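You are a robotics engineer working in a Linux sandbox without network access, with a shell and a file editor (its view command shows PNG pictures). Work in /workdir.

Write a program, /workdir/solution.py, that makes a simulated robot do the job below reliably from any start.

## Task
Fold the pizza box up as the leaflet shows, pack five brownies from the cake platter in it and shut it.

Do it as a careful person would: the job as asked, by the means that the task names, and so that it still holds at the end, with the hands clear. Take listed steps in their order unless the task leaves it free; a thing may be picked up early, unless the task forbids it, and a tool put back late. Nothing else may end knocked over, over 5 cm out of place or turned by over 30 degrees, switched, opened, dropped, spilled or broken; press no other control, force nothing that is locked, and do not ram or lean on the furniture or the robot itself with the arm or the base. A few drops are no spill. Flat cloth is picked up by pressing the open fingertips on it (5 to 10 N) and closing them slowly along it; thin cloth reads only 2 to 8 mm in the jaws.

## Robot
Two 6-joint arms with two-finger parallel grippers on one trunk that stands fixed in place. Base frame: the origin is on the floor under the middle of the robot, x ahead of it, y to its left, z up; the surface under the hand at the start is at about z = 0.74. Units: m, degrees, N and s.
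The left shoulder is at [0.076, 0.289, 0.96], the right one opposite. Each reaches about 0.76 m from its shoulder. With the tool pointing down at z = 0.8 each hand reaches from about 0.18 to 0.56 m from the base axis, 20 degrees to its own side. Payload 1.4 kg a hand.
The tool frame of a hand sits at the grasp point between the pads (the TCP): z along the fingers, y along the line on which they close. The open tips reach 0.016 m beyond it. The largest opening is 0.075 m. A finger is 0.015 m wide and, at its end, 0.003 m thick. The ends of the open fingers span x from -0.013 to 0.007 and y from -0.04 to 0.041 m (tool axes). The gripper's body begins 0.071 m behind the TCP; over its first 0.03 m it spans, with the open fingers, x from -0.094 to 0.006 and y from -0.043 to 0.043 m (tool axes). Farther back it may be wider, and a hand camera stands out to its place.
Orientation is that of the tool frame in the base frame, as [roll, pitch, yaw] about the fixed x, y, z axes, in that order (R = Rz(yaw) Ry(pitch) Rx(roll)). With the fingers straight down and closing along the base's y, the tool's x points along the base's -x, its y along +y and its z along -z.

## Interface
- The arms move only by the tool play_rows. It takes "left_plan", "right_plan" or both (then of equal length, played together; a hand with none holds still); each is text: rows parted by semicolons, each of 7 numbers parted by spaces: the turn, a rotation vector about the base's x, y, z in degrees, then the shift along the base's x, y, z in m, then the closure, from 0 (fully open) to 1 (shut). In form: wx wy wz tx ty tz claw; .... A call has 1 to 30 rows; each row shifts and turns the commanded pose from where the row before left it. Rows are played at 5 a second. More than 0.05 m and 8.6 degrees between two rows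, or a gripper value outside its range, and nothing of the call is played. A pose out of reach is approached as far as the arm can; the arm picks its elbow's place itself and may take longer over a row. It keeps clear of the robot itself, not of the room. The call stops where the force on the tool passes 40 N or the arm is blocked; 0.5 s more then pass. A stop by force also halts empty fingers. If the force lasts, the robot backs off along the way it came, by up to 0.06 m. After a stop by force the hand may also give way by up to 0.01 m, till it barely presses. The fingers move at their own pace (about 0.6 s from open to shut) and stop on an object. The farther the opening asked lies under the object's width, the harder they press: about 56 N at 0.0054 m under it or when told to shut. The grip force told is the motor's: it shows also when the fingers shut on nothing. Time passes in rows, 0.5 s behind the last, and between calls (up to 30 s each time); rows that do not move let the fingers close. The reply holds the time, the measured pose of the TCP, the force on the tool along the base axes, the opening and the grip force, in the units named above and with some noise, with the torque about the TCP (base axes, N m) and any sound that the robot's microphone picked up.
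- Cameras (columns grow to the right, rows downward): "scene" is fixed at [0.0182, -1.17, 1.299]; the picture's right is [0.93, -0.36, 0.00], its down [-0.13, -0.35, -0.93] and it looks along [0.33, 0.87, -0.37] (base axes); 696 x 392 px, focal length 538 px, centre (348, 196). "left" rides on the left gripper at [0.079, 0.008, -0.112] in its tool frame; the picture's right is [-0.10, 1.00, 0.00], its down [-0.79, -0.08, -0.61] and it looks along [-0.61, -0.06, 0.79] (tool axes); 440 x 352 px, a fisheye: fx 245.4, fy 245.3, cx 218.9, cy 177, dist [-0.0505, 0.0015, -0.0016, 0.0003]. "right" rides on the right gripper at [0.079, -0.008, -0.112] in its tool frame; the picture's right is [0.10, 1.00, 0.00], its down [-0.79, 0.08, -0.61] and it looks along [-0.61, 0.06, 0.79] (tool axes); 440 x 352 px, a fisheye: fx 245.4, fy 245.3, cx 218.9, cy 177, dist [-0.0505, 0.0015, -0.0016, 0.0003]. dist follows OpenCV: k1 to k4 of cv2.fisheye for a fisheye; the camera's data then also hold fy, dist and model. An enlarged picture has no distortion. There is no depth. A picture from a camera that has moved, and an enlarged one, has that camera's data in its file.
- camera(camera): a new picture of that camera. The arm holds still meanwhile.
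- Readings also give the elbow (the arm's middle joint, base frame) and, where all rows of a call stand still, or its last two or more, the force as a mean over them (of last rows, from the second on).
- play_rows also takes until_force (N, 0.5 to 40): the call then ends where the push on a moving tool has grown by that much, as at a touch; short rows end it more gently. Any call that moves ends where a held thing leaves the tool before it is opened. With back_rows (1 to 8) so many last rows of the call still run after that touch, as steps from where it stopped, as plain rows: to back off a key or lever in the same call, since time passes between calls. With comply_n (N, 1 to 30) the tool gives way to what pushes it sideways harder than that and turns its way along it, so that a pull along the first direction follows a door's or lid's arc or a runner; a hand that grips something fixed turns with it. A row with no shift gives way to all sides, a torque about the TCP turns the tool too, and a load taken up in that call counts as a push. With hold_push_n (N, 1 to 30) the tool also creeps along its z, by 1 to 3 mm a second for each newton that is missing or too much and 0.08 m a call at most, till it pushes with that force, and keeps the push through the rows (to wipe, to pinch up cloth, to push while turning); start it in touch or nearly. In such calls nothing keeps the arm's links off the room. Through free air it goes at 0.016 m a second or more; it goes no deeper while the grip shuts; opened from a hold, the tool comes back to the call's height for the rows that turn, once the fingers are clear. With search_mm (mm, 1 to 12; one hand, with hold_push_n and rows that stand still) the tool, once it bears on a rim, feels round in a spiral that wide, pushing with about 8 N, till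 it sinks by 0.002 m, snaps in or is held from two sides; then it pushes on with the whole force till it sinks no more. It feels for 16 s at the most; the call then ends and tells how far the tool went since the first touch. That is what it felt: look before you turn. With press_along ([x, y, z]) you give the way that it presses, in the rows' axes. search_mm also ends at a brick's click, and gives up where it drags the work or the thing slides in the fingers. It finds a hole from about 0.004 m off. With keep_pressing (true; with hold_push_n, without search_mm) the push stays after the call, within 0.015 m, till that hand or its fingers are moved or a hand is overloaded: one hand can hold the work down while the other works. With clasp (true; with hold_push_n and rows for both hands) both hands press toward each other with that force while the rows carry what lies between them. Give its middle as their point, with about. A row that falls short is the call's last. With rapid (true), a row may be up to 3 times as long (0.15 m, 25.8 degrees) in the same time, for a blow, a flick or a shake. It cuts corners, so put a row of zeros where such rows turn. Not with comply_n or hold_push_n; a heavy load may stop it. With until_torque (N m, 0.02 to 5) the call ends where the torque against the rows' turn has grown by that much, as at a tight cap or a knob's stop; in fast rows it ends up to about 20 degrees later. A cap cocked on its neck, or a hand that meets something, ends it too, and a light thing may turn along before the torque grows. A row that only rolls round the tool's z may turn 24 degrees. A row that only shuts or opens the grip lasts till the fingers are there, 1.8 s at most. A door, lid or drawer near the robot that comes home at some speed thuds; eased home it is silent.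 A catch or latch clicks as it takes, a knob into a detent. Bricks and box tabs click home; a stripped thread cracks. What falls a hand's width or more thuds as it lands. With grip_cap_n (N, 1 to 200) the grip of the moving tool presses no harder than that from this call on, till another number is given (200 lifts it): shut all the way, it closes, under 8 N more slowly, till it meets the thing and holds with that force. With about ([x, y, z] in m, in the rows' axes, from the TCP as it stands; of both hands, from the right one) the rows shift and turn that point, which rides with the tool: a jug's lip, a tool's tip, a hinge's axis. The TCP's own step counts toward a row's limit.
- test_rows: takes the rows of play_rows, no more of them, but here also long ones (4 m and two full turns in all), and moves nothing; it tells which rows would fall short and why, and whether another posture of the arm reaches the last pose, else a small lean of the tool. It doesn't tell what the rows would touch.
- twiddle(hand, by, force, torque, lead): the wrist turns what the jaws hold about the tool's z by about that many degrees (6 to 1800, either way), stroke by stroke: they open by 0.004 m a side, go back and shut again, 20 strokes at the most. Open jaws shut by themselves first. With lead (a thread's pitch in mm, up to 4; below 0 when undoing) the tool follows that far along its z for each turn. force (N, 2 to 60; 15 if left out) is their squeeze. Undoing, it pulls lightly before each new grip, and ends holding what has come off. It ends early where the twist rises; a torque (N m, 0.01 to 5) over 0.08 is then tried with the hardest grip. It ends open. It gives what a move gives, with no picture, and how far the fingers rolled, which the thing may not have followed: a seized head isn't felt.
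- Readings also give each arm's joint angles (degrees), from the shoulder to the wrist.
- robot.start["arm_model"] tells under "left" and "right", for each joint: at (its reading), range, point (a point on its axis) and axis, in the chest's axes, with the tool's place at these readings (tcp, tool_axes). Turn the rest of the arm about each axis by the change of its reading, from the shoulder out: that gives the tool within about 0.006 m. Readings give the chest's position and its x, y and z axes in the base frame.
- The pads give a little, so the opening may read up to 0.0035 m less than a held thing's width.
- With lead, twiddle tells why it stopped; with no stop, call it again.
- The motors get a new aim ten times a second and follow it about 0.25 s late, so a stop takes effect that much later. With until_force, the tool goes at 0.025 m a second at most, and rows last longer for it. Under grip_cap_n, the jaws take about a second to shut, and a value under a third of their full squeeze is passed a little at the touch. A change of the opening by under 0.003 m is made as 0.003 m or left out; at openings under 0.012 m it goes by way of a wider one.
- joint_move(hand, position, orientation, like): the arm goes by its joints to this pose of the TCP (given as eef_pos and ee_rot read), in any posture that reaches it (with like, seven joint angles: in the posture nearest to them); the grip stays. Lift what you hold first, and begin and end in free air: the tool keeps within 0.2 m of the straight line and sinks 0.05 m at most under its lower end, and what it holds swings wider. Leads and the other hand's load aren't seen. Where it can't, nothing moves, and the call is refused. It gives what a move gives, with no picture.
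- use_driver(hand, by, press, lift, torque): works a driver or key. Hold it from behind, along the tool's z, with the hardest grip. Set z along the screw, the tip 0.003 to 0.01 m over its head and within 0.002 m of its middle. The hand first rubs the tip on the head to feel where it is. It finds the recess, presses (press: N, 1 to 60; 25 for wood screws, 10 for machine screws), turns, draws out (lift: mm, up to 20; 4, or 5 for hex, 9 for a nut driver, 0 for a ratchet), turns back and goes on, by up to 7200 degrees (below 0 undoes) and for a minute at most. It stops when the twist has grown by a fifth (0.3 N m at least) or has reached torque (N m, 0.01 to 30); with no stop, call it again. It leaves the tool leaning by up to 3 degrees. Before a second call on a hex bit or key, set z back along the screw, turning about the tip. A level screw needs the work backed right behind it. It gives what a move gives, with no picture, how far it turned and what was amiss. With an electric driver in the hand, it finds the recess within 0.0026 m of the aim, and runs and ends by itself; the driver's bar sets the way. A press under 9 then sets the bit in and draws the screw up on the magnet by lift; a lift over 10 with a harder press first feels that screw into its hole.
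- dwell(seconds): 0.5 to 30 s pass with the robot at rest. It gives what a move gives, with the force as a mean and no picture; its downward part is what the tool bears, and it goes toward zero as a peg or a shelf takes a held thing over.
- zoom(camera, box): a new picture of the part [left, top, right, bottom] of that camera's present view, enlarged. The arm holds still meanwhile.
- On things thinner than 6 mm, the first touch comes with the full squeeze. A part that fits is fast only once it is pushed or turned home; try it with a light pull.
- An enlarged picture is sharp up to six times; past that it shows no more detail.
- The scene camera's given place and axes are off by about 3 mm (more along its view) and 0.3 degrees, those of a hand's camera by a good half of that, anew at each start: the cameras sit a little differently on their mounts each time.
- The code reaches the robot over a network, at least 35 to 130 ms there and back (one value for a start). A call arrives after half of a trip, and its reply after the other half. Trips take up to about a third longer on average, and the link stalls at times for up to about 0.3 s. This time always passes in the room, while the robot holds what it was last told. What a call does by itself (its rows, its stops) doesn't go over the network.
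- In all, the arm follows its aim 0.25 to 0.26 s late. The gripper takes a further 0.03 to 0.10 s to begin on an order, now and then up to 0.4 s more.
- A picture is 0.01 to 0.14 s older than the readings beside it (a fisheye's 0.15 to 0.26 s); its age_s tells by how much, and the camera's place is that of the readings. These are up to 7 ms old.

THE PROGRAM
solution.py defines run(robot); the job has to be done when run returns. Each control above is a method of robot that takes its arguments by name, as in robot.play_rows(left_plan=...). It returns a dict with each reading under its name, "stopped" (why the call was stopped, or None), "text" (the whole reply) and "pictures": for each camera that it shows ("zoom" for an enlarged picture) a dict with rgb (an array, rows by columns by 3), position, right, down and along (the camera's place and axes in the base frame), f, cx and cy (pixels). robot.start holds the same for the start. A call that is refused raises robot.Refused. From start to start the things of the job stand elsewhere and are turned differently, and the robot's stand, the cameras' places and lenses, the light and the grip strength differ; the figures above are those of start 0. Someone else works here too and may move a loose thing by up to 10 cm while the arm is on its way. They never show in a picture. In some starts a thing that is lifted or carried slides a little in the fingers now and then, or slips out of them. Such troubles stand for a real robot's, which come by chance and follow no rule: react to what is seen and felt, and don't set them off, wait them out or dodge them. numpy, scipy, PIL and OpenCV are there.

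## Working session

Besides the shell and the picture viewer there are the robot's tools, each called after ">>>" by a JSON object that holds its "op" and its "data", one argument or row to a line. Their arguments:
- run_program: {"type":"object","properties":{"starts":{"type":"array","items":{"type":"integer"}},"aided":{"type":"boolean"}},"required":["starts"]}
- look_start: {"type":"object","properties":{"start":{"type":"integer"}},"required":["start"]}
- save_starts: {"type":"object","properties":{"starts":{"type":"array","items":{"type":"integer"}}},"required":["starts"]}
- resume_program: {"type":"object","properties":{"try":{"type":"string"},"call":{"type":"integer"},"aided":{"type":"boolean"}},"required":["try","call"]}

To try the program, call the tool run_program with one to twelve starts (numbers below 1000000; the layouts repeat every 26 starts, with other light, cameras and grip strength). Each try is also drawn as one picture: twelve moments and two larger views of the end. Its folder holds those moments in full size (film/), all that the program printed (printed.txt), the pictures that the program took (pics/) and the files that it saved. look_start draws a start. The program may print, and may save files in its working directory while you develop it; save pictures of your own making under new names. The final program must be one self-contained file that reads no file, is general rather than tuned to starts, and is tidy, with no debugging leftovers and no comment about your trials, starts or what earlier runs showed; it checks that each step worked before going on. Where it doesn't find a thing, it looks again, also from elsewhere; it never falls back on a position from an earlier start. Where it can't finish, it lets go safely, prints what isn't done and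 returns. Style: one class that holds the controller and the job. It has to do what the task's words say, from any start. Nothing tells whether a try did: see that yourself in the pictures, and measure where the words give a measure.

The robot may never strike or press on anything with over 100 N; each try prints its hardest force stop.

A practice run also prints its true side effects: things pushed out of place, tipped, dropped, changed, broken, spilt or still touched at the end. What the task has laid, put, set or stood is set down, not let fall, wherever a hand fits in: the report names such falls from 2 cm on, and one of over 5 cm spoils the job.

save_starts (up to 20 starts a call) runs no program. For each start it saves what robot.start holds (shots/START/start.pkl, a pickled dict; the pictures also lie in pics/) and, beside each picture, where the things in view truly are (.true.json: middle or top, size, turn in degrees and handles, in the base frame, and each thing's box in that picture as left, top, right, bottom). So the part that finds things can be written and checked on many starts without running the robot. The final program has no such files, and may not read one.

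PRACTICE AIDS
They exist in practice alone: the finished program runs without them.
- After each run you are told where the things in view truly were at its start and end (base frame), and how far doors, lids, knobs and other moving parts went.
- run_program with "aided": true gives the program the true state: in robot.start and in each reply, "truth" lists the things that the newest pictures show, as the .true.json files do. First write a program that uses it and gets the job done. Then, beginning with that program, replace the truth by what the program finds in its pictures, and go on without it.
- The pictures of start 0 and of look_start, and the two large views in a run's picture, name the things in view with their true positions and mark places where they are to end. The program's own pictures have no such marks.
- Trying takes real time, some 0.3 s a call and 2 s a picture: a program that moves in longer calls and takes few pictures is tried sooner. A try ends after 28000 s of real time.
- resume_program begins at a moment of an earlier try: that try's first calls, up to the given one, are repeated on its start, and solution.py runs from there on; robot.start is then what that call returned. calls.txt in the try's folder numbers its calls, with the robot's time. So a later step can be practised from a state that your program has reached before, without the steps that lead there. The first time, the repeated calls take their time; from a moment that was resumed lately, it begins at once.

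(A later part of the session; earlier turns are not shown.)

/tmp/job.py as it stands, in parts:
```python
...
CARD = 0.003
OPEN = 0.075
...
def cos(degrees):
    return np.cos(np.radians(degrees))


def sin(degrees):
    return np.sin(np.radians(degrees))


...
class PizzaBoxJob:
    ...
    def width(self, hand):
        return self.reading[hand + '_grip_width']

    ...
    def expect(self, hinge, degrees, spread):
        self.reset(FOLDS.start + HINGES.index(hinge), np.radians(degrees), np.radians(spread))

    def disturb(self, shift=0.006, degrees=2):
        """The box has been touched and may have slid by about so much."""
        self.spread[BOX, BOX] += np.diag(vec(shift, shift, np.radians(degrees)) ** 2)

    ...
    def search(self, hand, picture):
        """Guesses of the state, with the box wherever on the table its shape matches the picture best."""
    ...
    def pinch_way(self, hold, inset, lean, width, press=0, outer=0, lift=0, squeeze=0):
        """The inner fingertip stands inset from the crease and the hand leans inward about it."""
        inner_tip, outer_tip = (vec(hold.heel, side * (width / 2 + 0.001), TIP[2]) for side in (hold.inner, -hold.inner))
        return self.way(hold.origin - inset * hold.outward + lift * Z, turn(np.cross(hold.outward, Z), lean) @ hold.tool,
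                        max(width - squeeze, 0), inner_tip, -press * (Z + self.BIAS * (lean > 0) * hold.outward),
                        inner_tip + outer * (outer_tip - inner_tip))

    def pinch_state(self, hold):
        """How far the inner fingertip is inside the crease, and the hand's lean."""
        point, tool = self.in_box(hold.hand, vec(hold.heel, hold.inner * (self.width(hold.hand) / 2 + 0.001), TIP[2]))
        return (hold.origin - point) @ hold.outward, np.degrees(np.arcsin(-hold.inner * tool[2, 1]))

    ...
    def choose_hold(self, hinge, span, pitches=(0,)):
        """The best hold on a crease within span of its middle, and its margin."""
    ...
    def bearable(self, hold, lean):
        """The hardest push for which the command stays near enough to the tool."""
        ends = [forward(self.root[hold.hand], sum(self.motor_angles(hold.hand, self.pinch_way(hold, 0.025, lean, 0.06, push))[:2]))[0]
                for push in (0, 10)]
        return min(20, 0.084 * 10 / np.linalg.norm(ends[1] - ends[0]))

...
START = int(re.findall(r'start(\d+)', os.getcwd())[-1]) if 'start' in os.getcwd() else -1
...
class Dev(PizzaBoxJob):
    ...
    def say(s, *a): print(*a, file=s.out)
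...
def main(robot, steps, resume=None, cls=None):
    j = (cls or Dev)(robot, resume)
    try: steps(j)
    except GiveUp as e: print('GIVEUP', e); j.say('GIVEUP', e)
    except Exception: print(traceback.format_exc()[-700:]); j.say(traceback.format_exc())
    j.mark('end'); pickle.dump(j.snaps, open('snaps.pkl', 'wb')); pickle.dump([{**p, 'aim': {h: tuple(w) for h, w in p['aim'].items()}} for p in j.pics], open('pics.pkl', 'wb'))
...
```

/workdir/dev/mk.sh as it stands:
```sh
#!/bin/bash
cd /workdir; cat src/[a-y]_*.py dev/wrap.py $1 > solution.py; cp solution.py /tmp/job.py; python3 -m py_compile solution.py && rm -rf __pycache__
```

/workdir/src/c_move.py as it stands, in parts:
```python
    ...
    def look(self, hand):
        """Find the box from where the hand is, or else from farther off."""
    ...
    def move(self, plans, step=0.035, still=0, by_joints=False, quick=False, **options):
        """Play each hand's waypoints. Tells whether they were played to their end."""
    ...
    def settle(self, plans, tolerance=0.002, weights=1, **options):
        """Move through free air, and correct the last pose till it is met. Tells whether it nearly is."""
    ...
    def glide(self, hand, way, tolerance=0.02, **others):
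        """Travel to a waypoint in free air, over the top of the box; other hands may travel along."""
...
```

>>> {"op": "run_program", "data": {
  "starts": [1,4,6,13,20],
  "aided": true
}}

```text
start 1: the program ran to its end; ended at 485 s after 300 calls; force stops 2, the hardest at 40 N; side effects: none; picture: runs/030_start1/film.png
truly, at the start (base frame, m): pizza box middle [0.325, -0.022, 0.741], turned 175.0 degrees; brownie middle [0.565, 0.005, 0.757], turned -91.0 degrees; pizza box inside top [0.325, -0.024, 0.743], turned 175.0 degrees; brownie middle [0.564, 0.083, 0.757], turned -92.0 degrees; brownie middle [0.566, -0.072, 0.757], turned -88.0 degrees; brownie middle [0.566, 0.16, 0.757], turned -87.0 degrees; brownie middle [0.565, -0.15, 0.757], turned -87.0 degrees; pizza box inner wall middle [0.341, 0.162, 0.741], turned to 0.0 degrees (shut 90.0, open 0.0); pizza box wall top middle [0.338, 0.133, 0.741], turned to -0.0 degrees (shut 90.0, open 0.0); pizza box front wall middle [0.336, 0.105, 0.741], turned to -0.0 degrees (shut 90.0, open 0.0); pizza box left front ear middle [0.457, 0.094, 0.741], turned to -0.0 degrees (shut 90.0, open 0.0); pizza box right front ear middle [0.214, 0.115, 0.741], turned to -0.0 degrees (shut 90.0, open 0.0); pizza box back wall middle [0.314, -0.149, 0.741], turned to -0.0 degrees (shut 90.0, open 0.0); pizza box lid middle [0.304, -0.27, 0.741], turned to 0.0 degrees (shut 90.0, open 0.0); pizza box right back ear middle [0.193, -0.138, 0.741], turned to 0.0 degrees (shut 90.0, open 0.0); pizza box left back ear middle [0.436, -0.159, 0.741], turned to 0.0 degrees (shut 90.0, open 0.0)
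truly, at the end (base frame, m): pizza box middle [0.39, -0.017, 0.742], turned -178.0 degrees; brownie middle [0.566, 0.005, 0.757], turned -92.0 degrees; pizza box inside top [0.39, -0.019, 0.743], turned -178.0 degrees; brownie middle [0.566, 0.083, 0.757], turned -93.0 degrees; brownie middle [0.567, -0.072, 0.757], turned -89.0 degrees; brownie middle [0.568, 0.16, 0.757], turned -87.0 degrees; brownie middle [0.565, -0.15, 0.757], turned -88.0 degrees; pizza box right lid wing middle [0.304, -0.273, 0.761], turned to 81.2 degrees (shut 90.0, open 0.0); pizza box right back ear middle [0.289, -0.148, 0.765], turned to -1.1 degrees (shut 90.0, open 0.0); pizza box lid middle [0.399, -0.266, 0.741], turned to 0.0 degrees (shut 90.0, open 0.0); pizza box lid flap middle [0.402, -0.363, 0.763], turned to 87.8 degrees (shut 90.0, open 0.0); pizza box back wall middle [0.395, -0.144, 0.742], turned to -0.0 degrees (shut 90.0, open 0.0); pizza box left lid wing middle [0.494, -0.266, 0.761], turned to 81.4 degrees (shut 90.0, open 0.0); pizza box left back ear middle [0.499, -0.14, 0.766], turned to 0.0 degrees (shut 90.0, open 0.0); pizza box right side middle [0.285, -0.021, 0.766], turned to 69.1 degrees (shut 90.0, open 0.0); pizza box left side middle [0.494, -0.013, 0.766], turned to 72.3 degrees (shut 90.0, open 0.0)
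truly, parts that move: pizza box inner wall turns from 90 (shut) to 0 (open) degrees: 0 at the start, 0 to 0 on the way, -0 at the end; pizza box wall top turns from 90 (shut) to 0 (open) degrees: -0 at the start, -0 to 0.2 on the way, 0.1 at the end; pizza box front wall turns from 90 (shut) to 0 (open) degrees: -0 at the start, -0 to 0.1 on the way, -0 at the end; pizza box left front ear turns from 90 (shut) to 0 (open) degrees: -0 at the start, -0 to 1.4 on the way, 1.3 at the end; pizza box right front ear turns from 90 (shut) to 0 (open) degrees: -0 at the start, -1.8 to -0 on the way, -1.2 at the end; pizza box back wall turns from 90 (shut) to 0 (open) degrees: -0 at the start, -0.1 to 0.1 on the way, -0 at the end; pizza box lid turns from 90 (shut) to 0 (open) degrees: 0 at the start, 0 to 0.1 on the way, 0 at the end; pizza box right back ear turns from 90 (shut) to 0 (open) degrees: 0 at the start, -1.8 to 0 on the way, -1.1 at the end
MARK survey #16 t20 
MARK far_side #62 t95 fS=73
MARK near_side #128 t200 fS=72 nS=70
MARK flap #161 t251 FL=88 fS=72 nS=70
MARK far_wing #249 t402 FL=88 fW=82 fS=72 nS=69
MARK near_wing #300 t485 FL=88 fW=81 fS=72 nS=69 nW=81
MARK end #300 t485 FL=88 fW=81 fS=72 nS=69 nW=81

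start 4: the program ran to its end; ended at 603 s after 375 calls; force stops 0; side effects: none; picture: runs/030_start4/film.png
truly, at the start (base frame, m): pizza box middle [0.474, 0.182, 0.741], turned 177.0 degrees; brownie middle [0.665, -0.1, 0.757], turned -87.0 degrees; pizza box inside top [0.474, 0.181, 0.743], turned 177.0 degrees; brownie middle [0.666, -0.022, 0.757], turned -88.0 degrees; brownie middle [0.665, 0.055, 0.757], turned -91.0 degrees; brownie middle [0.664, 0.133, 0.757], turned -92.0 degrees; brownie middle [0.666, 0.21, 0.757], turned -87.0 degrees; pizza box right side middle [0.352, 0.188, 0.741], turned to 0.0 degrees (shut 90.0, open 0.0); pizza box right back ear middle [0.346, 0.062, 0.741], turned to 0.0 degrees (shut 90.0, open 0.0); pizza box right front ear middle [0.359, 0.316, 0.741], turned to -0.0 degrees (shut 90.0, open 0.0); pizza box back wall middle [0.468, 0.055, 0.741], turned to -0.0 degrees (shut 90.0, open 0.0); pizza box front wall middle [0.48, 0.309, 0.741], turned to -0.0 degrees (shut 90.0, open 0.0); pizza box right lid wing middle [0.35, -0.065, 0.741], turned to 0.0 degrees (shut 90.0, open 0.0); pizza box wall top middle [0.482, 0.338, 0.741], turned to -0.0 degrees (shut 90.0, open 0.0); pizza box inner wall middle [0.483, 0.367, 0.741], turned to 0.0 degrees (shut 90.0, open 0.0); pizza box lid flap middle [0.456, -0.184, 0.741], turned to 0.0 degrees (shut 90.0, open 0.0)
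truly, at the end (base frame, m): pizza box middle [0.436, 0.144, 0.742], turned 178.0 degrees; brownie middle [0.665, -0.1, 0.757], turned -87.0 degrees; pizza box inside top [0.436, 0.143, 0.743], turned 178.0 degrees; brownie middle [0.666, -0.022, 0.757], turned -88.0 degrees; brownie middle [0.666, 0.21, 0.757], turned -87.0 degrees; pizza box right lid wing middle [0.326, -0.105, 0.758], turned to 55.1 degrees (shut 90.0, open 0.0); pizza box right back ear middle [0.328, 0.021, 0.766], turned to -1.1 degrees (shut 90.0, open 0.0); pizza box lid flap middle [0.426, -0.211, 0.76], turned to 62.0 degrees (shut 90.0, open 0.0); pizza box lid middle [0.429, -0.105, 0.741], turned to 0.0 degrees (shut 90.0, open 0.0); pizza box right front ear middle [0.335, 0.275, 0.766], turned to -0.9 degrees (shut 90.0, open 0.0); pizza box back wall middle [0.433, 0.017, 0.742], turned to 0.0 degrees (shut 90.0, open 0.0); pizza box inner wall middle [0.442, 0.329, 0.742], turned to -0.0 degrees (shut 90.0, open 0.0); pizza box wall top middle [0.441, 0.301, 0.742], turned to 0.1 degrees (shut 90.0, open 0.0); pizza box left lid wing middle [0.538, -0.111, 0.753], turned to 33.4 degrees (shut 90.0, open 0.0); pizza box front wall middle [0.44, 0.272, 0.742], turned to -0.0 degrees (shut 90.0, open 0.0); pizza box right side middle [0.332, 0.147, 0.766], turned to 71.6 degrees (shut 90.0, open 0.0)
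truly, parts that move: pizza box right side turns from 90 (shut) to 0 (open) degrees: 0 at the start, 0 to 135.6 on the way, 71.6 at the end; pizza box right back ear turns from 90 (shut) to 0 (open) degrees: 0 at the start, -2.4 to 0.1 on the way, -1.1 at the end; pizza box right front ear turns from 90 (shut) to 0 (open) degrees: -0 at the start, -2.4 to 0.1 on the way, -0.9 at the end; pizza box back wall turns from 90 (shut) to 0 (open) degrees: -0 at the start, -0.1 to 0.1 on the way, 0 at the end; pizza box front wall turns from 90 (shut) to 0 (open) degrees: -0 at the start, -0 to 0.2 on the way, -0 at the end; pizza box right lid wing turns from 90 (shut) to 0 (open) degrees: 0 at the start, 0 to 112.4 on the way, 55.1 at the end; pizza box wall top turns from 90 (shut) to 0 (open) degrees: -0 at the start, -0 to 0.1 on the way, 0.1 at the end; pizza box inner wall turns from 90 (shut) to 0 (open) degrees: 0 at the start, 0 to 0 on the way, -0 at the end
MARK survey #16 t20 
the far side does not stay up
MARK far_side #124 t198 fS=32
MARK near_side #154 t251 nS=72 fS=32
MARK flap #196 t320 nS=72 FL=80 fS=32
the far wing does not stay up
MARK far_wing #306 t502 nS=72 FL=62 fS=32 fW=34
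the box is not to be seen
MARK near_wing #375 t603 nS=72 nW=55 FL=62 fS=32 fW=33
MARK end #375 t603 nS=72 nW=55 FL=62 fS=32 fW=33

start 6: the program ran to its end; ended at 779 s after 473 calls; force stops 0; side effects: none; picture: runs/030_start6/film.png
truly, at the start (base frame, m): pizza box middle [0.28, -0.1, 0.741], turned -169.0 degrees; brownie middle [0.515, -0.095, 0.757], turned -91.0 degrees; pizza box inside top [0.28, -0.102, 0.743], turned -169.0 degrees; brownie middle [0.514, -0.017, 0.757], turned -92.0 degrees; brownie middle [0.516, 0.06, 0.757], turned -87.0 degrees; brownie middle [0.515, -0.25, 0.757], turned -87.0 degrees; brownie middle [0.516, -0.172, 0.757], turned -88.0 degrees; pizza box back wall middle [0.305, -0.225, 0.741], turned to -0.0 degrees (shut 90.0, open 0.0); pizza box lid middle [0.329, -0.344, 0.741], turned to 0.0 degrees (shut 90.0, open 0.0); pizza box right back ear middle [0.185, -0.248, 0.741], turned to 0.0 degrees (shut 90.0, open 0.0); pizza box right lid wing middle [0.219, -0.37, 0.741], turned to 0.0 degrees (shut 90.0, open 0.0); pizza box left back ear middle [0.424, -0.2, 0.741], turned to 0.0 degrees (shut 90.0, open 0.0); pizza box left lid wing middle [0.439, -0.326, 0.741], turned to 0.0 degrees (shut 90.0, open 0.0); pizza box right side middle [0.16, -0.124, 0.741], turned to 0.0 degrees (shut 90.0, open 0.0); pizza box left side middle [0.4, -0.076, 0.741], turned to 0.0 degrees (shut 90.0, open 0.0); pizza box lid flap middle [0.351, -0.46, 0.741], turned to 0.0 degrees (shut 90.0, open 0.0)
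truly, at the end (base frame, m): pizza box middle [0.37, 0.146, 0.742], turned -179.0 degrees; brownie middle [0.515, -0.095, 0.757], turned -91.0 degrees; pizza box inside top [0.37, 0.144, 0.743], turned -179.0 degrees; brownie middle [0.514, -0.017, 0.757], turned -92.0 degrees; brownie middle [0.516, 0.06, 0.757], turned -87.0 degrees; brownie middle [0.515, -0.25, 0.757], turned -87.0 degrees; brownie middle [0.516, -0.172, 0.757], turned -88.0 degrees; pizza box right lid wing middle [0.262, -0.109, 0.742], turned to 0.9 degrees (shut 90.0, open 0.0); pizza box lid flap middle [0.376, -0.201, 0.763], turned to 86.2 degrees (shut 90.0, open 0.0); pizza box lid middle [0.374, -0.103, 0.741], turned to 0.0 degrees (shut 90.0, open 0.0); pizza box right back ear middle [0.252, 0.017, 0.751], turned to 0.1 degrees (shut 90.0, open 0.0); pizza box inner wall middle [0.367, 0.33, 0.742], turned to 0.1 degrees (shut 90.0, open 0.0); pizza box left lid wing middle [0.469, -0.105, 0.761], turned to 81.7 degrees (shut 90.0, open 0.0); pizza box back wall middle [0.372, 0.019, 0.742], turned to -0.0 degrees (shut 90.0, open 0.0); pizza box wall top middle [0.367, 0.302, 0.742], turned to 0.1 degrees (shut 90.0, open 0.0); pizza box right front ear middle [0.248, 0.272, 0.751], turned to 0.0 degrees (shut 90.0, open 0.0)
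truly, parts that move: pizza box back wall turns from 90 (shut) to 0 (open) degrees: -0 at the start, -0.1 to 0.1 on the way, -0 at the end; pizza box lid turns from 90 (shut) to 0 (open) degrees: 0 at the start, 0 to 0.1 on the way, 0 at the end; pizza box right back ear turns from 90 (shut) to 0 (open) degrees: 0 at the start, 0 to 0.1 on the way, 0.1 at the end; pizza box right lid wing turns from 90 (shut) to 0 (open) degrees: 0 at the start, 0 to 2.6 on the way, 0.9 at the end; pizza box left back ear turns from 90 (shut) to 0 (open) degrees: 0 at the start, -1.8 to 0 on the way, -1 at the end; pizza box left lid wing turns from 90 (shut) to 0 (open) degrees: 0 at the start, 0 to 146.3 on the way, 81.7 at the end; pizza box right side turns from 90 (shut) to 0 (open) degrees: 0 at the start, 0 to 22.2 on the way, 22 at the end; pizza box left side turns from 90 (shut) to 0 (open) degrees: 0 at the start, 0 to 135.4 on the way, 64.3 at the end
MARK survey #16 t20 
MARK far_side #81 t135 fS=73
the near side does not stay up
MARK near_side #203 t320 nS=22 fS=64
MARK flap #235 t370 nS=22 fS=64 FL=87
MARK far_wing #347 t558 fW=82 nS=22 fS=64 FL=86
the near wing does not stay up
MARK near_wing #473 t778 fW=82 nS=22 fS=64 FL=86
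MARK end #473 t778 fW=82 nS=22 fS=64 FL=86

start 13: the program ran to its end; ended at 594 s after 362 calls; force stops 2, the hardest at 40 N; side effects: none; picture: runs/030_start13/film.png
truly, at the start (base frame, m): pizza box middle [0.476, -0.11, 0.741], turned 174.0 degrees; brownie middle [0.716, -0.172, 0.757], turned -88.0 degrees; pizza box inside top [0.475, -0.112, 0.743], turned 174.0 degrees; brownie middle [0.714, -0.017, 0.757], turned -92.0 degrees; brownie middle [0.715, -0.25, 0.757], turned -87.0 degrees; brownie middle [0.716, 0.06, 0.757], turned -87.0 degrees; brownie middle [0.715, -0.095, 0.757], turned -91.0 degrees; pizza box right back ear middle [0.342, -0.224, 0.741], turned to 0.0 degrees (shut 90.0, open 0.0); pizza box right side middle [0.354, -0.098, 0.741], turned to 0.0 degrees (shut 90.0, open 0.0); pizza box right lid wing middle [0.339, -0.351, 0.741], turned to 0.0 degrees (shut 90.0, open 0.0); pizza box back wall middle [0.463, -0.237, 0.741], turned to -0.0 degrees (shut 90.0, open 0.0); pizza box right front ear middle [0.367, 0.029, 0.741], turned to -0.0 degrees (shut 90.0, open 0.0); pizza box lid middle [0.451, -0.358, 0.741], turned to 0.0 degrees (shut 90.0, open 0.0); pizza box inner wall middle [0.494, 0.074, 0.741], turned to 0.0 degrees (shut 90.0, open 0.0); pizza box wall top middle [0.491, 0.045, 0.741], turned to -0.0 degrees (shut 90.0, open 0.0); pizza box front wall middle [0.488, 0.017, 0.741], turned to -0.0 degrees (shut 90.0, open 0.0)
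truly, at the end (base frame, m): pizza box middle [0.449, 0.075, 0.742], turned 177.0 degrees; brownie middle [0.716, -0.172, 0.757], turned -88.0 degrees; pizza box inside top [0.449, 0.074, 0.743], turned 177.0 degrees; brownie middle [0.714, -0.017, 0.757], turned -92.0 degrees; brownie middle [0.715, -0.25, 0.757], turned -87.0 degrees; brownie middle [0.716, 0.06, 0.757], turned -87.0 degrees; brownie middle [0.715, -0.095, 0.757], turned -91.0 degrees; pizza box right lid wing middle [0.34, -0.172, 0.761], turned to 78.1 degrees (shut 90.0, open 0.0); pizza box lid flap middle [0.431, -0.278, 0.761], turned to 68.0 degrees (shut 90.0, open 0.0); pizza box lid middle [0.437, -0.174, 0.741], turned to 0.0 degrees (shut 90.0, open 0.0); pizza box right back ear middle [0.339, -0.046, 0.766], turned to -0.6 degrees (shut 90.0, open 0.0); pizza box back wall middle [0.443, -0.052, 0.741], turned to 0.0 degrees (shut 90.0, open 0.0); pizza box left lid wing middle [0.547, -0.183, 0.749], turned to 23.0 degrees (shut 90.0, open 0.0); pizza box left back ear middle [0.564, -0.057, 0.747], turned to 0.0 degrees (shut 90.0, open 0.0); pizza box right side middle [0.345, 0.081, 0.766], turned to 73.3 degrees (shut 90.0, open 0.0); pizza box right front ear middle [0.351, 0.208, 0.766], turned to -0.6 degrees (shut 90.0, open 0.0)
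truly, parts that move: pizza box right back ear turns from 90 (shut) to 0 (open) degrees: 0 at the start, -4.7 to 0.1 on the way, -0.6 at the end; pizza box right side turns from 90 (shut) to 0 (open) degrees: 0 at the start, 0 to 138.1 on the way, 73.3 at the end; pizza box right lid wing turns from 90 (shut) to 0 (open) degrees: 0 at the start, -0.2 to 150.9 on the way, 78.1 at the end; pizza box back wall turns from 90 (shut) to 0 (open) degrees: -0 at the start, -0.1 to 0.3 on the way, 0 at the end; pizza box right front ear turns from 90 (shut) to 0 (open) degrees: -0 at the start, -4.6 to -0 on the way, -0.6 at the end; pizza box lid turns from 90 (shut) to 0 (open) degrees: 0 at the start, -0.1 to 0.1 on the way, 0 at the end; pizza box inner wall turns from 90 (shut) to 0 (open) degrees: 0 at the start, 0 to 0.1 on the way, 0 at the end; pizza box wall top turns from 90 (shut) to 0 (open) degrees: -0 at the start, -0.1 to 0.2 on the way, 0.1 at the end
MARK survey #16 t20 
the far side does not stay up
MARK far_side #146 t228 fS=13
MARK near_side #193 t308 nS=74 fS=13
MARK flap #228 t366 nS=74 FL=87 fS=13
the far wing does not stay up
MARK far_wing #314 t516 nS=74 FL=68 fW=23 fS=13
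MARK near_wing #362 t594 nS=73 nW=78 FL=68 fW=23 fS=13
MARK end #362 t594 nS=73 nW=78 FL=68 fW=23 fS=13

start 20: the program ran to its end; ended at 604 s after 367 calls; force stops 1, the hardest at 40 N; side effects: none; picture: runs/030_start20/film.png
truly, at the start (base frame, m): pizza box middle [0.376, 0.053, 0.741], turned -179.0 degrees; brownie middle [0.615, -0.15, 0.757], turned -87.0 degrees; pizza box inside top [0.376, 0.051, 0.743], turned -179.0 degrees; brownie middle [0.616, 0.16, 0.757], turned -87.0 degrees; brownie middle [0.616, -0.072, 0.757], turned -88.0 degrees; brownie middle [0.614, 0.083, 0.757], turned -92.0 degrees; brownie middle [0.615, 0.005, 0.757], turned -91.0 degrees; pizza box right front ear middle [0.251, 0.178, 0.741], turned to -0.0 degrees (shut 90.0, open 0.0); pizza box front wall middle [0.373, 0.18, 0.741], turned to -0.0 degrees (shut 90.0, open 0.0); pizza box wall top middle [0.373, 0.209, 0.741], turned to -0.0 degrees (shut 90.0, open 0.0); pizza box right side middle [0.254, 0.05, 0.741], turned to 0.0 degrees (shut 90.0, open 0.0); pizza box inner wall middle [0.372, 0.237, 0.741], turned to 0.0 degrees (shut 90.0, open 0.0); pizza box lid flap middle [0.382, -0.314, 0.741], turned to 0.0 degrees (shut 90.0, open 0.0); pizza box left front ear middle [0.495, 0.182, 0.741], turned to -0.0 degrees (shut 90.0, open 0.0); pizza box left side middle [0.498, 0.055, 0.741], turned to 0.0 degrees (shut 90.0, open 0.0); pizza box right back ear middle [0.256, -0.076, 0.741], turned to 0.0 degrees (shut 90.0, open 0.0)
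truly, at the end (base frame, m): pizza box middle [0.416, 0.031, 0.742], turned 175.0 degrees; brownie middle [0.615, -0.15, 0.757], turned -87.0 degrees; pizza box inside top [0.416, 0.029, 0.743], turned 175.0 degrees; brownie middle [0.616, 0.16, 0.757], turned -87.0 degrees; brownie middle [0.616, -0.072, 0.757], turned -88.0 degrees; brownie middle [0.614, 0.083, 0.757], turned -92.0 degrees; brownie middle [0.615, 0.005, 0.757], turned -91.0 degrees; pizza box right lid wing middle [0.282, -0.211, 0.742], turned to 1.2 degrees (shut 90.0, open 0.0); pizza box lid middle [0.394, -0.217, 0.741], turned to 0.0 degrees (shut 90.0, open 0.0); pizza box right back ear middle [0.299, -0.086, 0.765], turned to -0.3 degrees (shut 90.0, open 0.0); pizza box lid flap middle [0.385, -0.324, 0.76], turned to 60.7 degrees (shut 90.0, open 0.0); pizza box back wall middle [0.405, -0.096, 0.742], turned to -0.0 degrees (shut 90.0, open 0.0); pizza box left lid wing middle [0.505, -0.231, 0.745], turned to 11.4 degrees (shut 90.0, open 0.0); pizza box left back ear middle [0.51, -0.105, 0.765], turned to -0.0 degrees (shut 90.0, open 0.0); pizza box right side middle [0.31, 0.04, 0.765], turned to 67.8 degrees (shut 90.0, open 0.0); pizza box left side middle [0.521, 0.021, 0.765], turned to 69.1 degrees (shut 90.0, open 0.0)
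truly, parts that move: pizza box right front ear turns from 90 (shut) to 0 (open) degrees: -0 at the start, -0.3 to -0 on the way, -0.3 at the end; pizza box front wall turns from 90 (shut) to 0 (open) degrees: -0 at the start, -0 to 0.1 on the way, 0 at the end; pizza box wall top turns from 90 (shut) to 0 (open) degrees: -0 at the start, -0.1 to 0.1 on the way, 0.1 at the end; pizza box right side turns from 90 (shut) to 0 (open) degrees: 0 at the start, 0 to 134.3 on the way, 67.8 at the end; pizza box inner wall turns from 90 (shut) to 0 (open) degrees: 0 at the start, 0 to 0.1 on the way, 0.1 at the end; pizza box lid flap turns from 90 (shut) to 0 (open) degrees: 0 at the start, 0 to 154.5 on the way, 60.7 at the end; pizza box left front ear turns from 90 (shut) to 0 (open) degrees: -0 at the start, -0 to -0 on the way, -0 at the end; pizza box left side turns from 90 (shut) to 0 (open) degrees: 0 at the start, 0 to 126 on the way, 69.1 at the end
MARK survey #23 t26 
MARK far_side #113 t174 fS=70
MARK near_side #147 t230 nS=68 fS=69
MARK flap #175 t278 nS=68 FL=78 fS=69
the far wing does not stay up
MARK far_wing #276 t446 nS=68 FL=63 fS=69 fW=11
the near wing does not stay up
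MARK near_wing #367 t604 nS=68 FL=61 fS=69 fW=11
MARK end #367 t604 nS=68 FL=61 fS=69 fW=11
```

```bash
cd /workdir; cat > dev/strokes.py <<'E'
import sys,re,glob
def parse(run):
  R=[]
  for d in sorted(glob.glob('/workdir/runs/%s_start*'%run),key=lambda d:int(d.split('start')[-1])):
    L=open(d+'/log.txt').read().split('\n'); cur=None; B=(0,0); ang={}; est={}
    for l in L:
        m=re.search(r' B(\d+),(-?\d+)',l); B=(int(m.group(1)),int(m.group(2))) if m else B
        for n,v in re.findall(r'(\w+)=(-?\d+)',l): ang[n]=int(v)
        for n,e,t in re.findall(r'(\w+)~(-?\d+)\((-?\d+)\)',l): est[n]=int(e)
        if l.startswith('VAR'):
            w=l.split(); cur=dict(s=d.split('start')[-1],h=w[1],var=' '.join(w[2:]).replace('sq ','q').replace('rows ','r'),a0=ang.get(w[1],0),e0=est.get(w[1],0),B=B,st=[])
        elif cur and 'SEE' in l:
            cur['a1']=ang.get(cur['h'],0); cur['e1']=est.get(cur['h'],0); cur['dB']=(B[0]-cur['B'][0],B[1]-cur['B'][1]); R.append(cur); cur=None
        elif cur:
            m=re.search(r'\|. (-?\d+),(-?\d+),(-?\d+) w([\d.]+) g(\d+) F(-?\d+),(-?\d+),(-?\d+) d(-?\d+) l(-?\d+)(.*)',l)
            if m and (int(m.group(8))>5 or m.group(11).strip() or int(m.group(10))>15):
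                cur['st'].append('d%sw%.0f%s%s'%(m.group(9),float(m.group(4)),'l%sA%d'%(m.group(10),ang.get(cur['h'],0)) if int(m.group(10))>5 else '','!' +('B' if 'blocked' in l else 'F' if 'its limit at' in l else 'R') if m.group(11).strip() else ''))
  return R
if __name__=='__main__':
  last=None
  for c in parse(sys.argv[1]):
    if len(sys.argv)>2 and c['h'] not in sys.argv[2].split(',') or len(sys.argv)>3 and c['s'] not in sys.argv[3].split(','): continue
    if last!=(c['s'],c['h']): print('--',c['s'],c['h'],c['B']); last=(c['s'],c['h'])
    print(c['var'],'%d(%d)>%d'%(c['a0'],c['e0'],c['a1']),' '.join(c['st']),'dB%d'%c['dB'][1 if c['h'] in('FL','IW') else 0])
E
python3 dev/strokes.py 030 fS,nS 1,4,13
```

```text
-- 1 fS (325, -22)
r p0 q14 r6 0(0)>5 d20w74 d17w70 d19w50l42A5 dB2
r p0 q9 r6 5(3)>5 d19w74!F dB0
r p0 q11 r6 5(4)>21 d16w74 d17w67 d17w49l43A21 dB-1
r p0 q5 r3 21(17)>33 d21w75 d19w66 d21w55l43A69 dB-17
r p0 q8 r6 33(30)>64 d23w74 d22w62 d20w43l44A92 d17w10l45A130 dB-1
r p0 q5 r6 64(61)>68 d42w75 d41w55 d41w46l28A105 d39w29l30A131 dB1
r p0 q5 r3 68(67)>73 d44w75 d45w54 d45w38l30A120 d44w32l30A133 dB0
-- 1 nS (384, -21)
r p0 q14 r6 0(0)>6 d19w75 d17w70 d17w47l42A6 d25w52l41A6!F dB6
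r p0 q8 r6 6(8)>16 d15w75 d15w64 d13w39l39A16 dB-1
r p0 q5 r3 16(15)>27 d17w75 d15w64 d14w54l40A61 dB9
r p0 q11 r3 27(24)>34 d20w75 d18w65 d20w54l40A71 dB22
r p0 q8 r3 34(34)>45 d24w74 d24w67 d20w54l44A84 d16w48l47A85 dB2
r p0 q8 r3 45(47)>70 d32w75 d31w57 d29w37l29A107 d27w21l30A135 dB-1
-- 4 fS (439, 182)
l p0 q9 r3 0(0)>4 d19w74 d13w65 d18w45l43A4 dB-1
l p0 q9 r3 4(0)>6 d20w74 d19w71 d21w52l43A6 dB0
l p0 q9 r3 6(3)>7 d18w74 d11w64 d16w42l43A7 dB0
l p0 q8 r6 7(4)>11 d16w75 d15w65 d17w43l42A11 dB-2
l p0 q8 r3 11(10)>11 d17w75 d17w68 d18w44l43A11 dB0
l p0 q8 r3 11(12)>12 d21w75 d20w71 d23w40l42A12 dB-4
l p0 q8 r6 12(12)>12 d17w74 d19w66 d16w37l43A12 dB-6
l p0 q8 r6 12(13)>18 d21w75 d21w68 d16w40l44A18 dB-6
l p0 q8 r3 18(17)>24 d20w75 d19w67 d21w39l42A24 dB-8
l p0 q8 r3 24(23)>29 d26w75 d22w67 d21w39l44A29!B dB-7
l p0 q5 r6 29(28)>31 d23w74 d22w67 d17w43l45A62!B dB-17
l p0 q11 r6 31(31)>32 d25w75 d24w68 d22w46l44A60 d22w46l47A62 dB-21
-- 4 nS (412, 175)
l p0 q9 r6 0(0)>26 d14w74 d14w67 d13w56l44A58 dB7
l p0 q11 r6 26(22)>40 d15w75 d15w66 d10w48l45A82 dB1
l p0 q11 r6 40(37)>72 d22w75 d22w53 d23w20l39A130 d20w16l42A136 dB-1
-- 13 fS (439, -107)
r p0 q9 r6 0(0)>5 d16w74 d6w63 d9w46l44A5 dB7
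r p0 q5 r6 5(5)>6 d16w75 d16w68 d15w44l43A6 dB-1
r p0 q11 r3 6(6)>6 d18w75 d17w67 d17w42l42A6 dB2
r p0 q11 r6 6(5)>6 d16w75 d15w66 d14w43l44A6 dB-1
r p0 q5 r6 6(7)>8 d15w75 d13w64 d12w40l43A8 dB3
l p0 q8 r3 8(9)>8 d18w75 d18w67 d23w42l41A8 dB-2
l p0 q8 r6 8(6)>8 d18w75 d20w65 d22w46l42A8 dB-2
l p0 q8 r6 8(9)>9 d19w75 d19w67 d18w44l42A9 dB-2
l p0 q8 r6 9(5)>9 d18w75 d18w68 d21w42l42A9 dB0
l p0 q11 r6 9(10)>9 d21w75!F dB0
l p0 q8 r6 9(6)>9 d17w75 d17w64 d17w43l42A9 dB-3
l p0 q11 r3 9(13)>13 d20w75 d19w59 d21w42l43A13 dB-2
-- 13 nS (423, 145)
l p0 q9 r3 0(0)>6 d18w75 d17w68 d15w42l42A6 dB0
l p0 q11 r6 6(6)>20 d16w75 d13w65 d11w44l43A20 dB1
l p0 q5 r6 20(19)>32 d18w75 d15w65 d10w45l44A63 dB11
l p0 q8 r6 32(33)>32 d22w75!F dB0
l p0 q5 r6 32(34)>64 d24w75 d22w65 d19w45l45A93 d17w13l44A130 dB2
l p0 q11 r3 64(63)>74 d42w75 d38w58 d35w30l32A128 d30w22l31A138 dB-1
```

```bash
cd /workdir; python3 - <<'E'
import sys; sys.path.insert(0,'dev')
from strokes import parse
last=None;o=''
for c in parse('030'):
    if c['h'] in('fS','nS') and c['s'] in('1','4','13'): continue
    if last!=(c['s'],c['h']): o+='\n%s %s %s: '%(c['s'],c['h'],c['B']); last=(c['s'],c['h'])
    v=c['var'].split()
    fl=''.join(x[x.index('!'):] for x in c['st'] if '!' in x)
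    o+='%d>%d%s%s%s%s%s '%(c['a0'],c['a1'],v[0] if v[1]=='p0' else v[0]+v[1],v[2][1:],'qs'[v[3]=='r6'],fl,'' if c['st'] else '(none)')
print(o)
E
grep -B3 -A1 "its limit at" runs/030_start1/log.txt | cut -c1-140; grep -m3 "out of reach" runs/030_start6/log.txt | cut -c1-290
```

```text
1 FL (393, -20): 0>2r9s 2>32r14s 32>76r11q 76>88r8s 
1 fW (393, -19): 0>1r9q 1>2r9q 2>15r14s 15>15r8q 15>15r8q 15>20r5q 20>24r8q 24>24r11q 24>38r5s 38>55r11s 55>71r5s 71>82r8q 
1 nW (387, -24): 0>4r14q 4>8r11s 8>34r8s 34>48r8s 48>55r8q 55>81r8q 
4 FL (419, 174): 0>0r9s 0>6r14q 6>24r11s 24>41r11q!R 41>54r5s 54>80r5q 
4 fW (416, 137): 0>2r14q 2>3r11s 3>2r8s 2>5r11q 5>13r11s 13>13r5q 13>16r8q!B 16>17r8s 17>19r8q 19>24r5s 24>27r8q 27>34r11s 
4 nW (429, 140): 0>7r9q 7>14r8q 14>20r8q 20>38r5s 38>55r11s 
6 fS (280, -100): 0>2r9q 2>2r9s 2>8r14q 8>23r11q 23>32r8q 32>63r8s!R 63>70r11q 70>73r11q 
6 nS (353, -4): 0>0r14q!R!R 0>0r14s!R!R 0>0r8q!R 0>0r14s!R!R 0>0r14s!R!R 0>0r11s!R 0>0r9s!R!R!R 0>0r9q!R!R!R 0>2r14s 2>22r9q 22>22r8q!R 22>22r5q!R 
6 FL (358, 2): 0>8r14q 8>34r11s 34>74r5s 74>87r5s 
6 fW (345, 7): 0>4r14q 4>4r9q 4>12r9q 12>28r8s 28>37r11s 37>38r8q 38>39r5q 39>44r5s 44>54r11s 54>74r11s 74>82r5q 
6 nW (373, 22): 0>0r9s 0>2r8s 2>2r8s 2>0r5s 0>1r5q 1>0lp2011s 0>0lp208q 0>0lp208q 0>0lp205s 0>0lp208s 0>2r5q 2>1r8s 
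13 FL (436, 139): 0>12r14s 12>14r8q 14>28r11q 28>74r5s 74>87r11s 
13 fW (436, 135): 0>2r9s 2>4r8q 4>4r5q 4>8r5s 8>9r8q 9>10r5s 10>13r11q 13>13r11q 13>14r11q 14>17r8q 17>23r11s 23>23r8q 
13 nW (443, 74): 0>8r9s 8>20r5s 20>37r11s 37>44r8q 44>57r11s 57>78r8q 
20 fS (376, 53): 0>0l14s 0>4l9q 4>8l14s 8>8l5q 8>8l8q 8>9l8s!F 9>16l11q 16>23l11q 23>30l11q 30>62l11s 62>65l11s 65>70l11q 
20 nS (368, 131): 0>26l9q 26>26l5s!R 26>45l11s 45>68l5q 
20 FL (367, 130): 0>0r9s 0>8r14q 8>21r5s 21>78r11s 
20 fW (368, 123): 0>0r14s 0>0r9q 0>0r14q 0>0r14s 0>0r9s 0>0r14q 0>3r9s 3>3r11q 3>7r11q 7>8r8s 8>10r5q!B 10>11r8s!B 
20 nW (408, 119): 0>0r14s 0>2r11q 2>1r5s 1>1r11s 1>0r11s 0>2r11q 2>0r5s 0>0r5q 0>0r8s 0>0r8s 0>0r5q 0>0r5s 
VAR fS r p0 sq 9 rows 6
#25 t35 stroke:789  |r 113,-4,11 w74.5 g0 F-2,-2,-0 d22 l-3 
#26 t36 stroke:789  |r 116,1,12 w74.5 g0 F2,1,-1 d19 l-2 
#27 t37 stroke:793  |r 116,1,2 w74.5 g0 F0,-0,1 d19 l-2 ol passed its limit at 40 N (the readings are from after the stop); the commanded po
#28 t40 stroke:820  |r 116,-5,91 w74.5 g0 F-2,-1,-1 d18 l-1 
--
#76 t118 stroke:793  |r -116,5,6 w74.8 g0 F2,0,22 d19 l-2 
#77 t120 stroke:802 B383,-21,-4.0  |r -115,5,6 w70.5 g13 F-1,1,23 d17 l-2 
#78 t122 stroke:812 B385,-19,-4.0 nS=6 |r -97,-1,25 w47.3 g0 F-12,-11,26 d17 l42 
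#79 t122 stroke:820 B389,-17,-5.0  |r -91,8,25 w52.1 g0 F2,1,7 d25 l41 ol passed its limit at 40 N (the readings are from after the stop); t
#80 t124 stroke:820 B390,-19,-5.0  |r -115,-4,84 w75.1 g0 F1,1,-0 d20 l0 
#2 t3 survey:648  |l 167,377,248 w74.9 g0 F-2,-0,-0  left hand out of reach, approached as far as the arm can: row 3 (row 3: joint 4 at its end (1 is at the shoulder); short by 0.029 m and 1.0 degrees)
#3 t4 survey:648  |l 133,290,241 w74.9 g0 F0,-1,-1  left hand out of reach, approached as far as the arm can: row 3 (row 3: joint 4 at its end (1 is at the shoulder); short by 0.012 m and 1.0 degrees)
#4 t5 survey:648  |l 107,242,230 w74.9 g0 F-1,1,-0  left hand out of reach, approached as far as the arm can: row 2 (row 2: joint 4 at its end (1 is at the shoulder); short by 0.011 m and 1.0 degrees)
```

```bash
cd /workdir; grep -n -B1 "^VAR" runs/030_start4/log.txt | grep SEE | sed -n '5,6p' | cut -c1-100;  grep -n -B1 "^VAR" runs/030_start13/log.txt | grep SEE | sed -n '6,7p' | cut -c1-100; tail -3 runs/030_start4/calls.txt; sed -n '1,3p' runs/030_start4/calls.txt
cat > /tmp/e.py <<'E'
def slow(j,hold,leans,cap,rows=2,press=None):
    j.hold=hold; hand=hold.hand; angle=j.robot.ang[hold.hinge]
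    out,rise=hold.radius*cos(angle)+CARD/2*sin(angle),hold.radius*sin(angle); inset=0.069-out; level=-0.5
    j.settle({hand:[j.pinch_way(hold,inset,level,OPEN,lift=rise+l) for l in(0.03,0.012)]},grip_cap_n=200)
    P=j.bearable(hold,0)
    j.move({hand:[j.pinch_way(hold,inset,level,OPEN,lift=l) for l in(0.012,0.008,0.004,0)]+[j.pinch_way(hold,inset,level,OPEN,s*P) for s in(.2,.45,.7,1)]})
    inset=j.pinch_state(hold)[0]
    angles=np.arange(angle,130); spans,rises=inset+hold.radius*cos(angles),hold.radius*sin(angles)
    chords=np.sqrt(np.maximum(spans**2+rises**2-rise**2,1e-6)); L=np.maximum.accumulate(np.degrees(np.arctan2(rises,spans)-np.arctan2(rise,chords)))
    j.move({hand:[j.pinch_way(hold,inset,level,chords[0],P,squeeze=0.012)]*4},grip_cap_n=cap)
    for lo,hi in zip([0]+leans,leans):
        j.say('want A%.0f w%.1f P%.0f'%(np.interp(hi,L,angles),1e3*np.interp(hi,L,chords),j.bearable(hold,hi)),np.degrees(j.joints[hand]))
        j.move({hand:[j.pinch_way(hold,inset,l,np.interp(l,L,chords),j.bearable(hold,l),squeeze=0.02) for l in np.linspace(lo,hi,rows+1)[1:]]},quick=True)
    inset,lean=j.pinch_state(hold)
    j.settle({hand:[j.pinch_way(hold,inset,lean,(j.width(hand)+OPEN)/2,7),j.pinch_way(hold,inset,lean,OPEN,4),j.pinch_way(hold,inset,lean,OPEN,lift=0.005),j.pinch_way(hold,inset,0.6*lean,OPEN,lift=0.04),j.pinch_way(hold,inset,0,OPEN,lift=0.09)]},0.03,grip_cap_n=200)
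    j.expect(hold.hinge,j.robot.ang[hold.hinge],3); j.disturb(); j.look(hand)
def steps(j):
    hold=j.choose_hold('far side',0.07)[1]
    j.glide(hold.hand,j.pinch_way(hold,0.02,0,OPEN,lift=0.09))
    slow(j,hold,[7,14,21,28,35],8 if START==4 else 12)
def run(robot): main(robot,steps,'030')
E
dev/mk.sh /tmp/e.py
```

```text
70-#63 t93 crease:838  SEE l ok 0.95 139  est 425,175,-0.5 fS~10(11)±1
77-#69 t103 crease:840  SEE l ok 0.97 144  est 426,177,-0.3 fS~12(12)±3
91-#82 t128 crease:838  SEE l ok 0.84 113  est 437,78,-0.0 fS~9(8)±1
99-#89 t140 crease:840  SEE l ok 0.88 118  est 440,77,0.5 fS~6(9)±3
373 602.3 s play_rows
374 603.1 s play_rows
375 603.1 s camera
1 1.2 s play_rows
2 2.2 s play_rows
3 2.2 s camera
```

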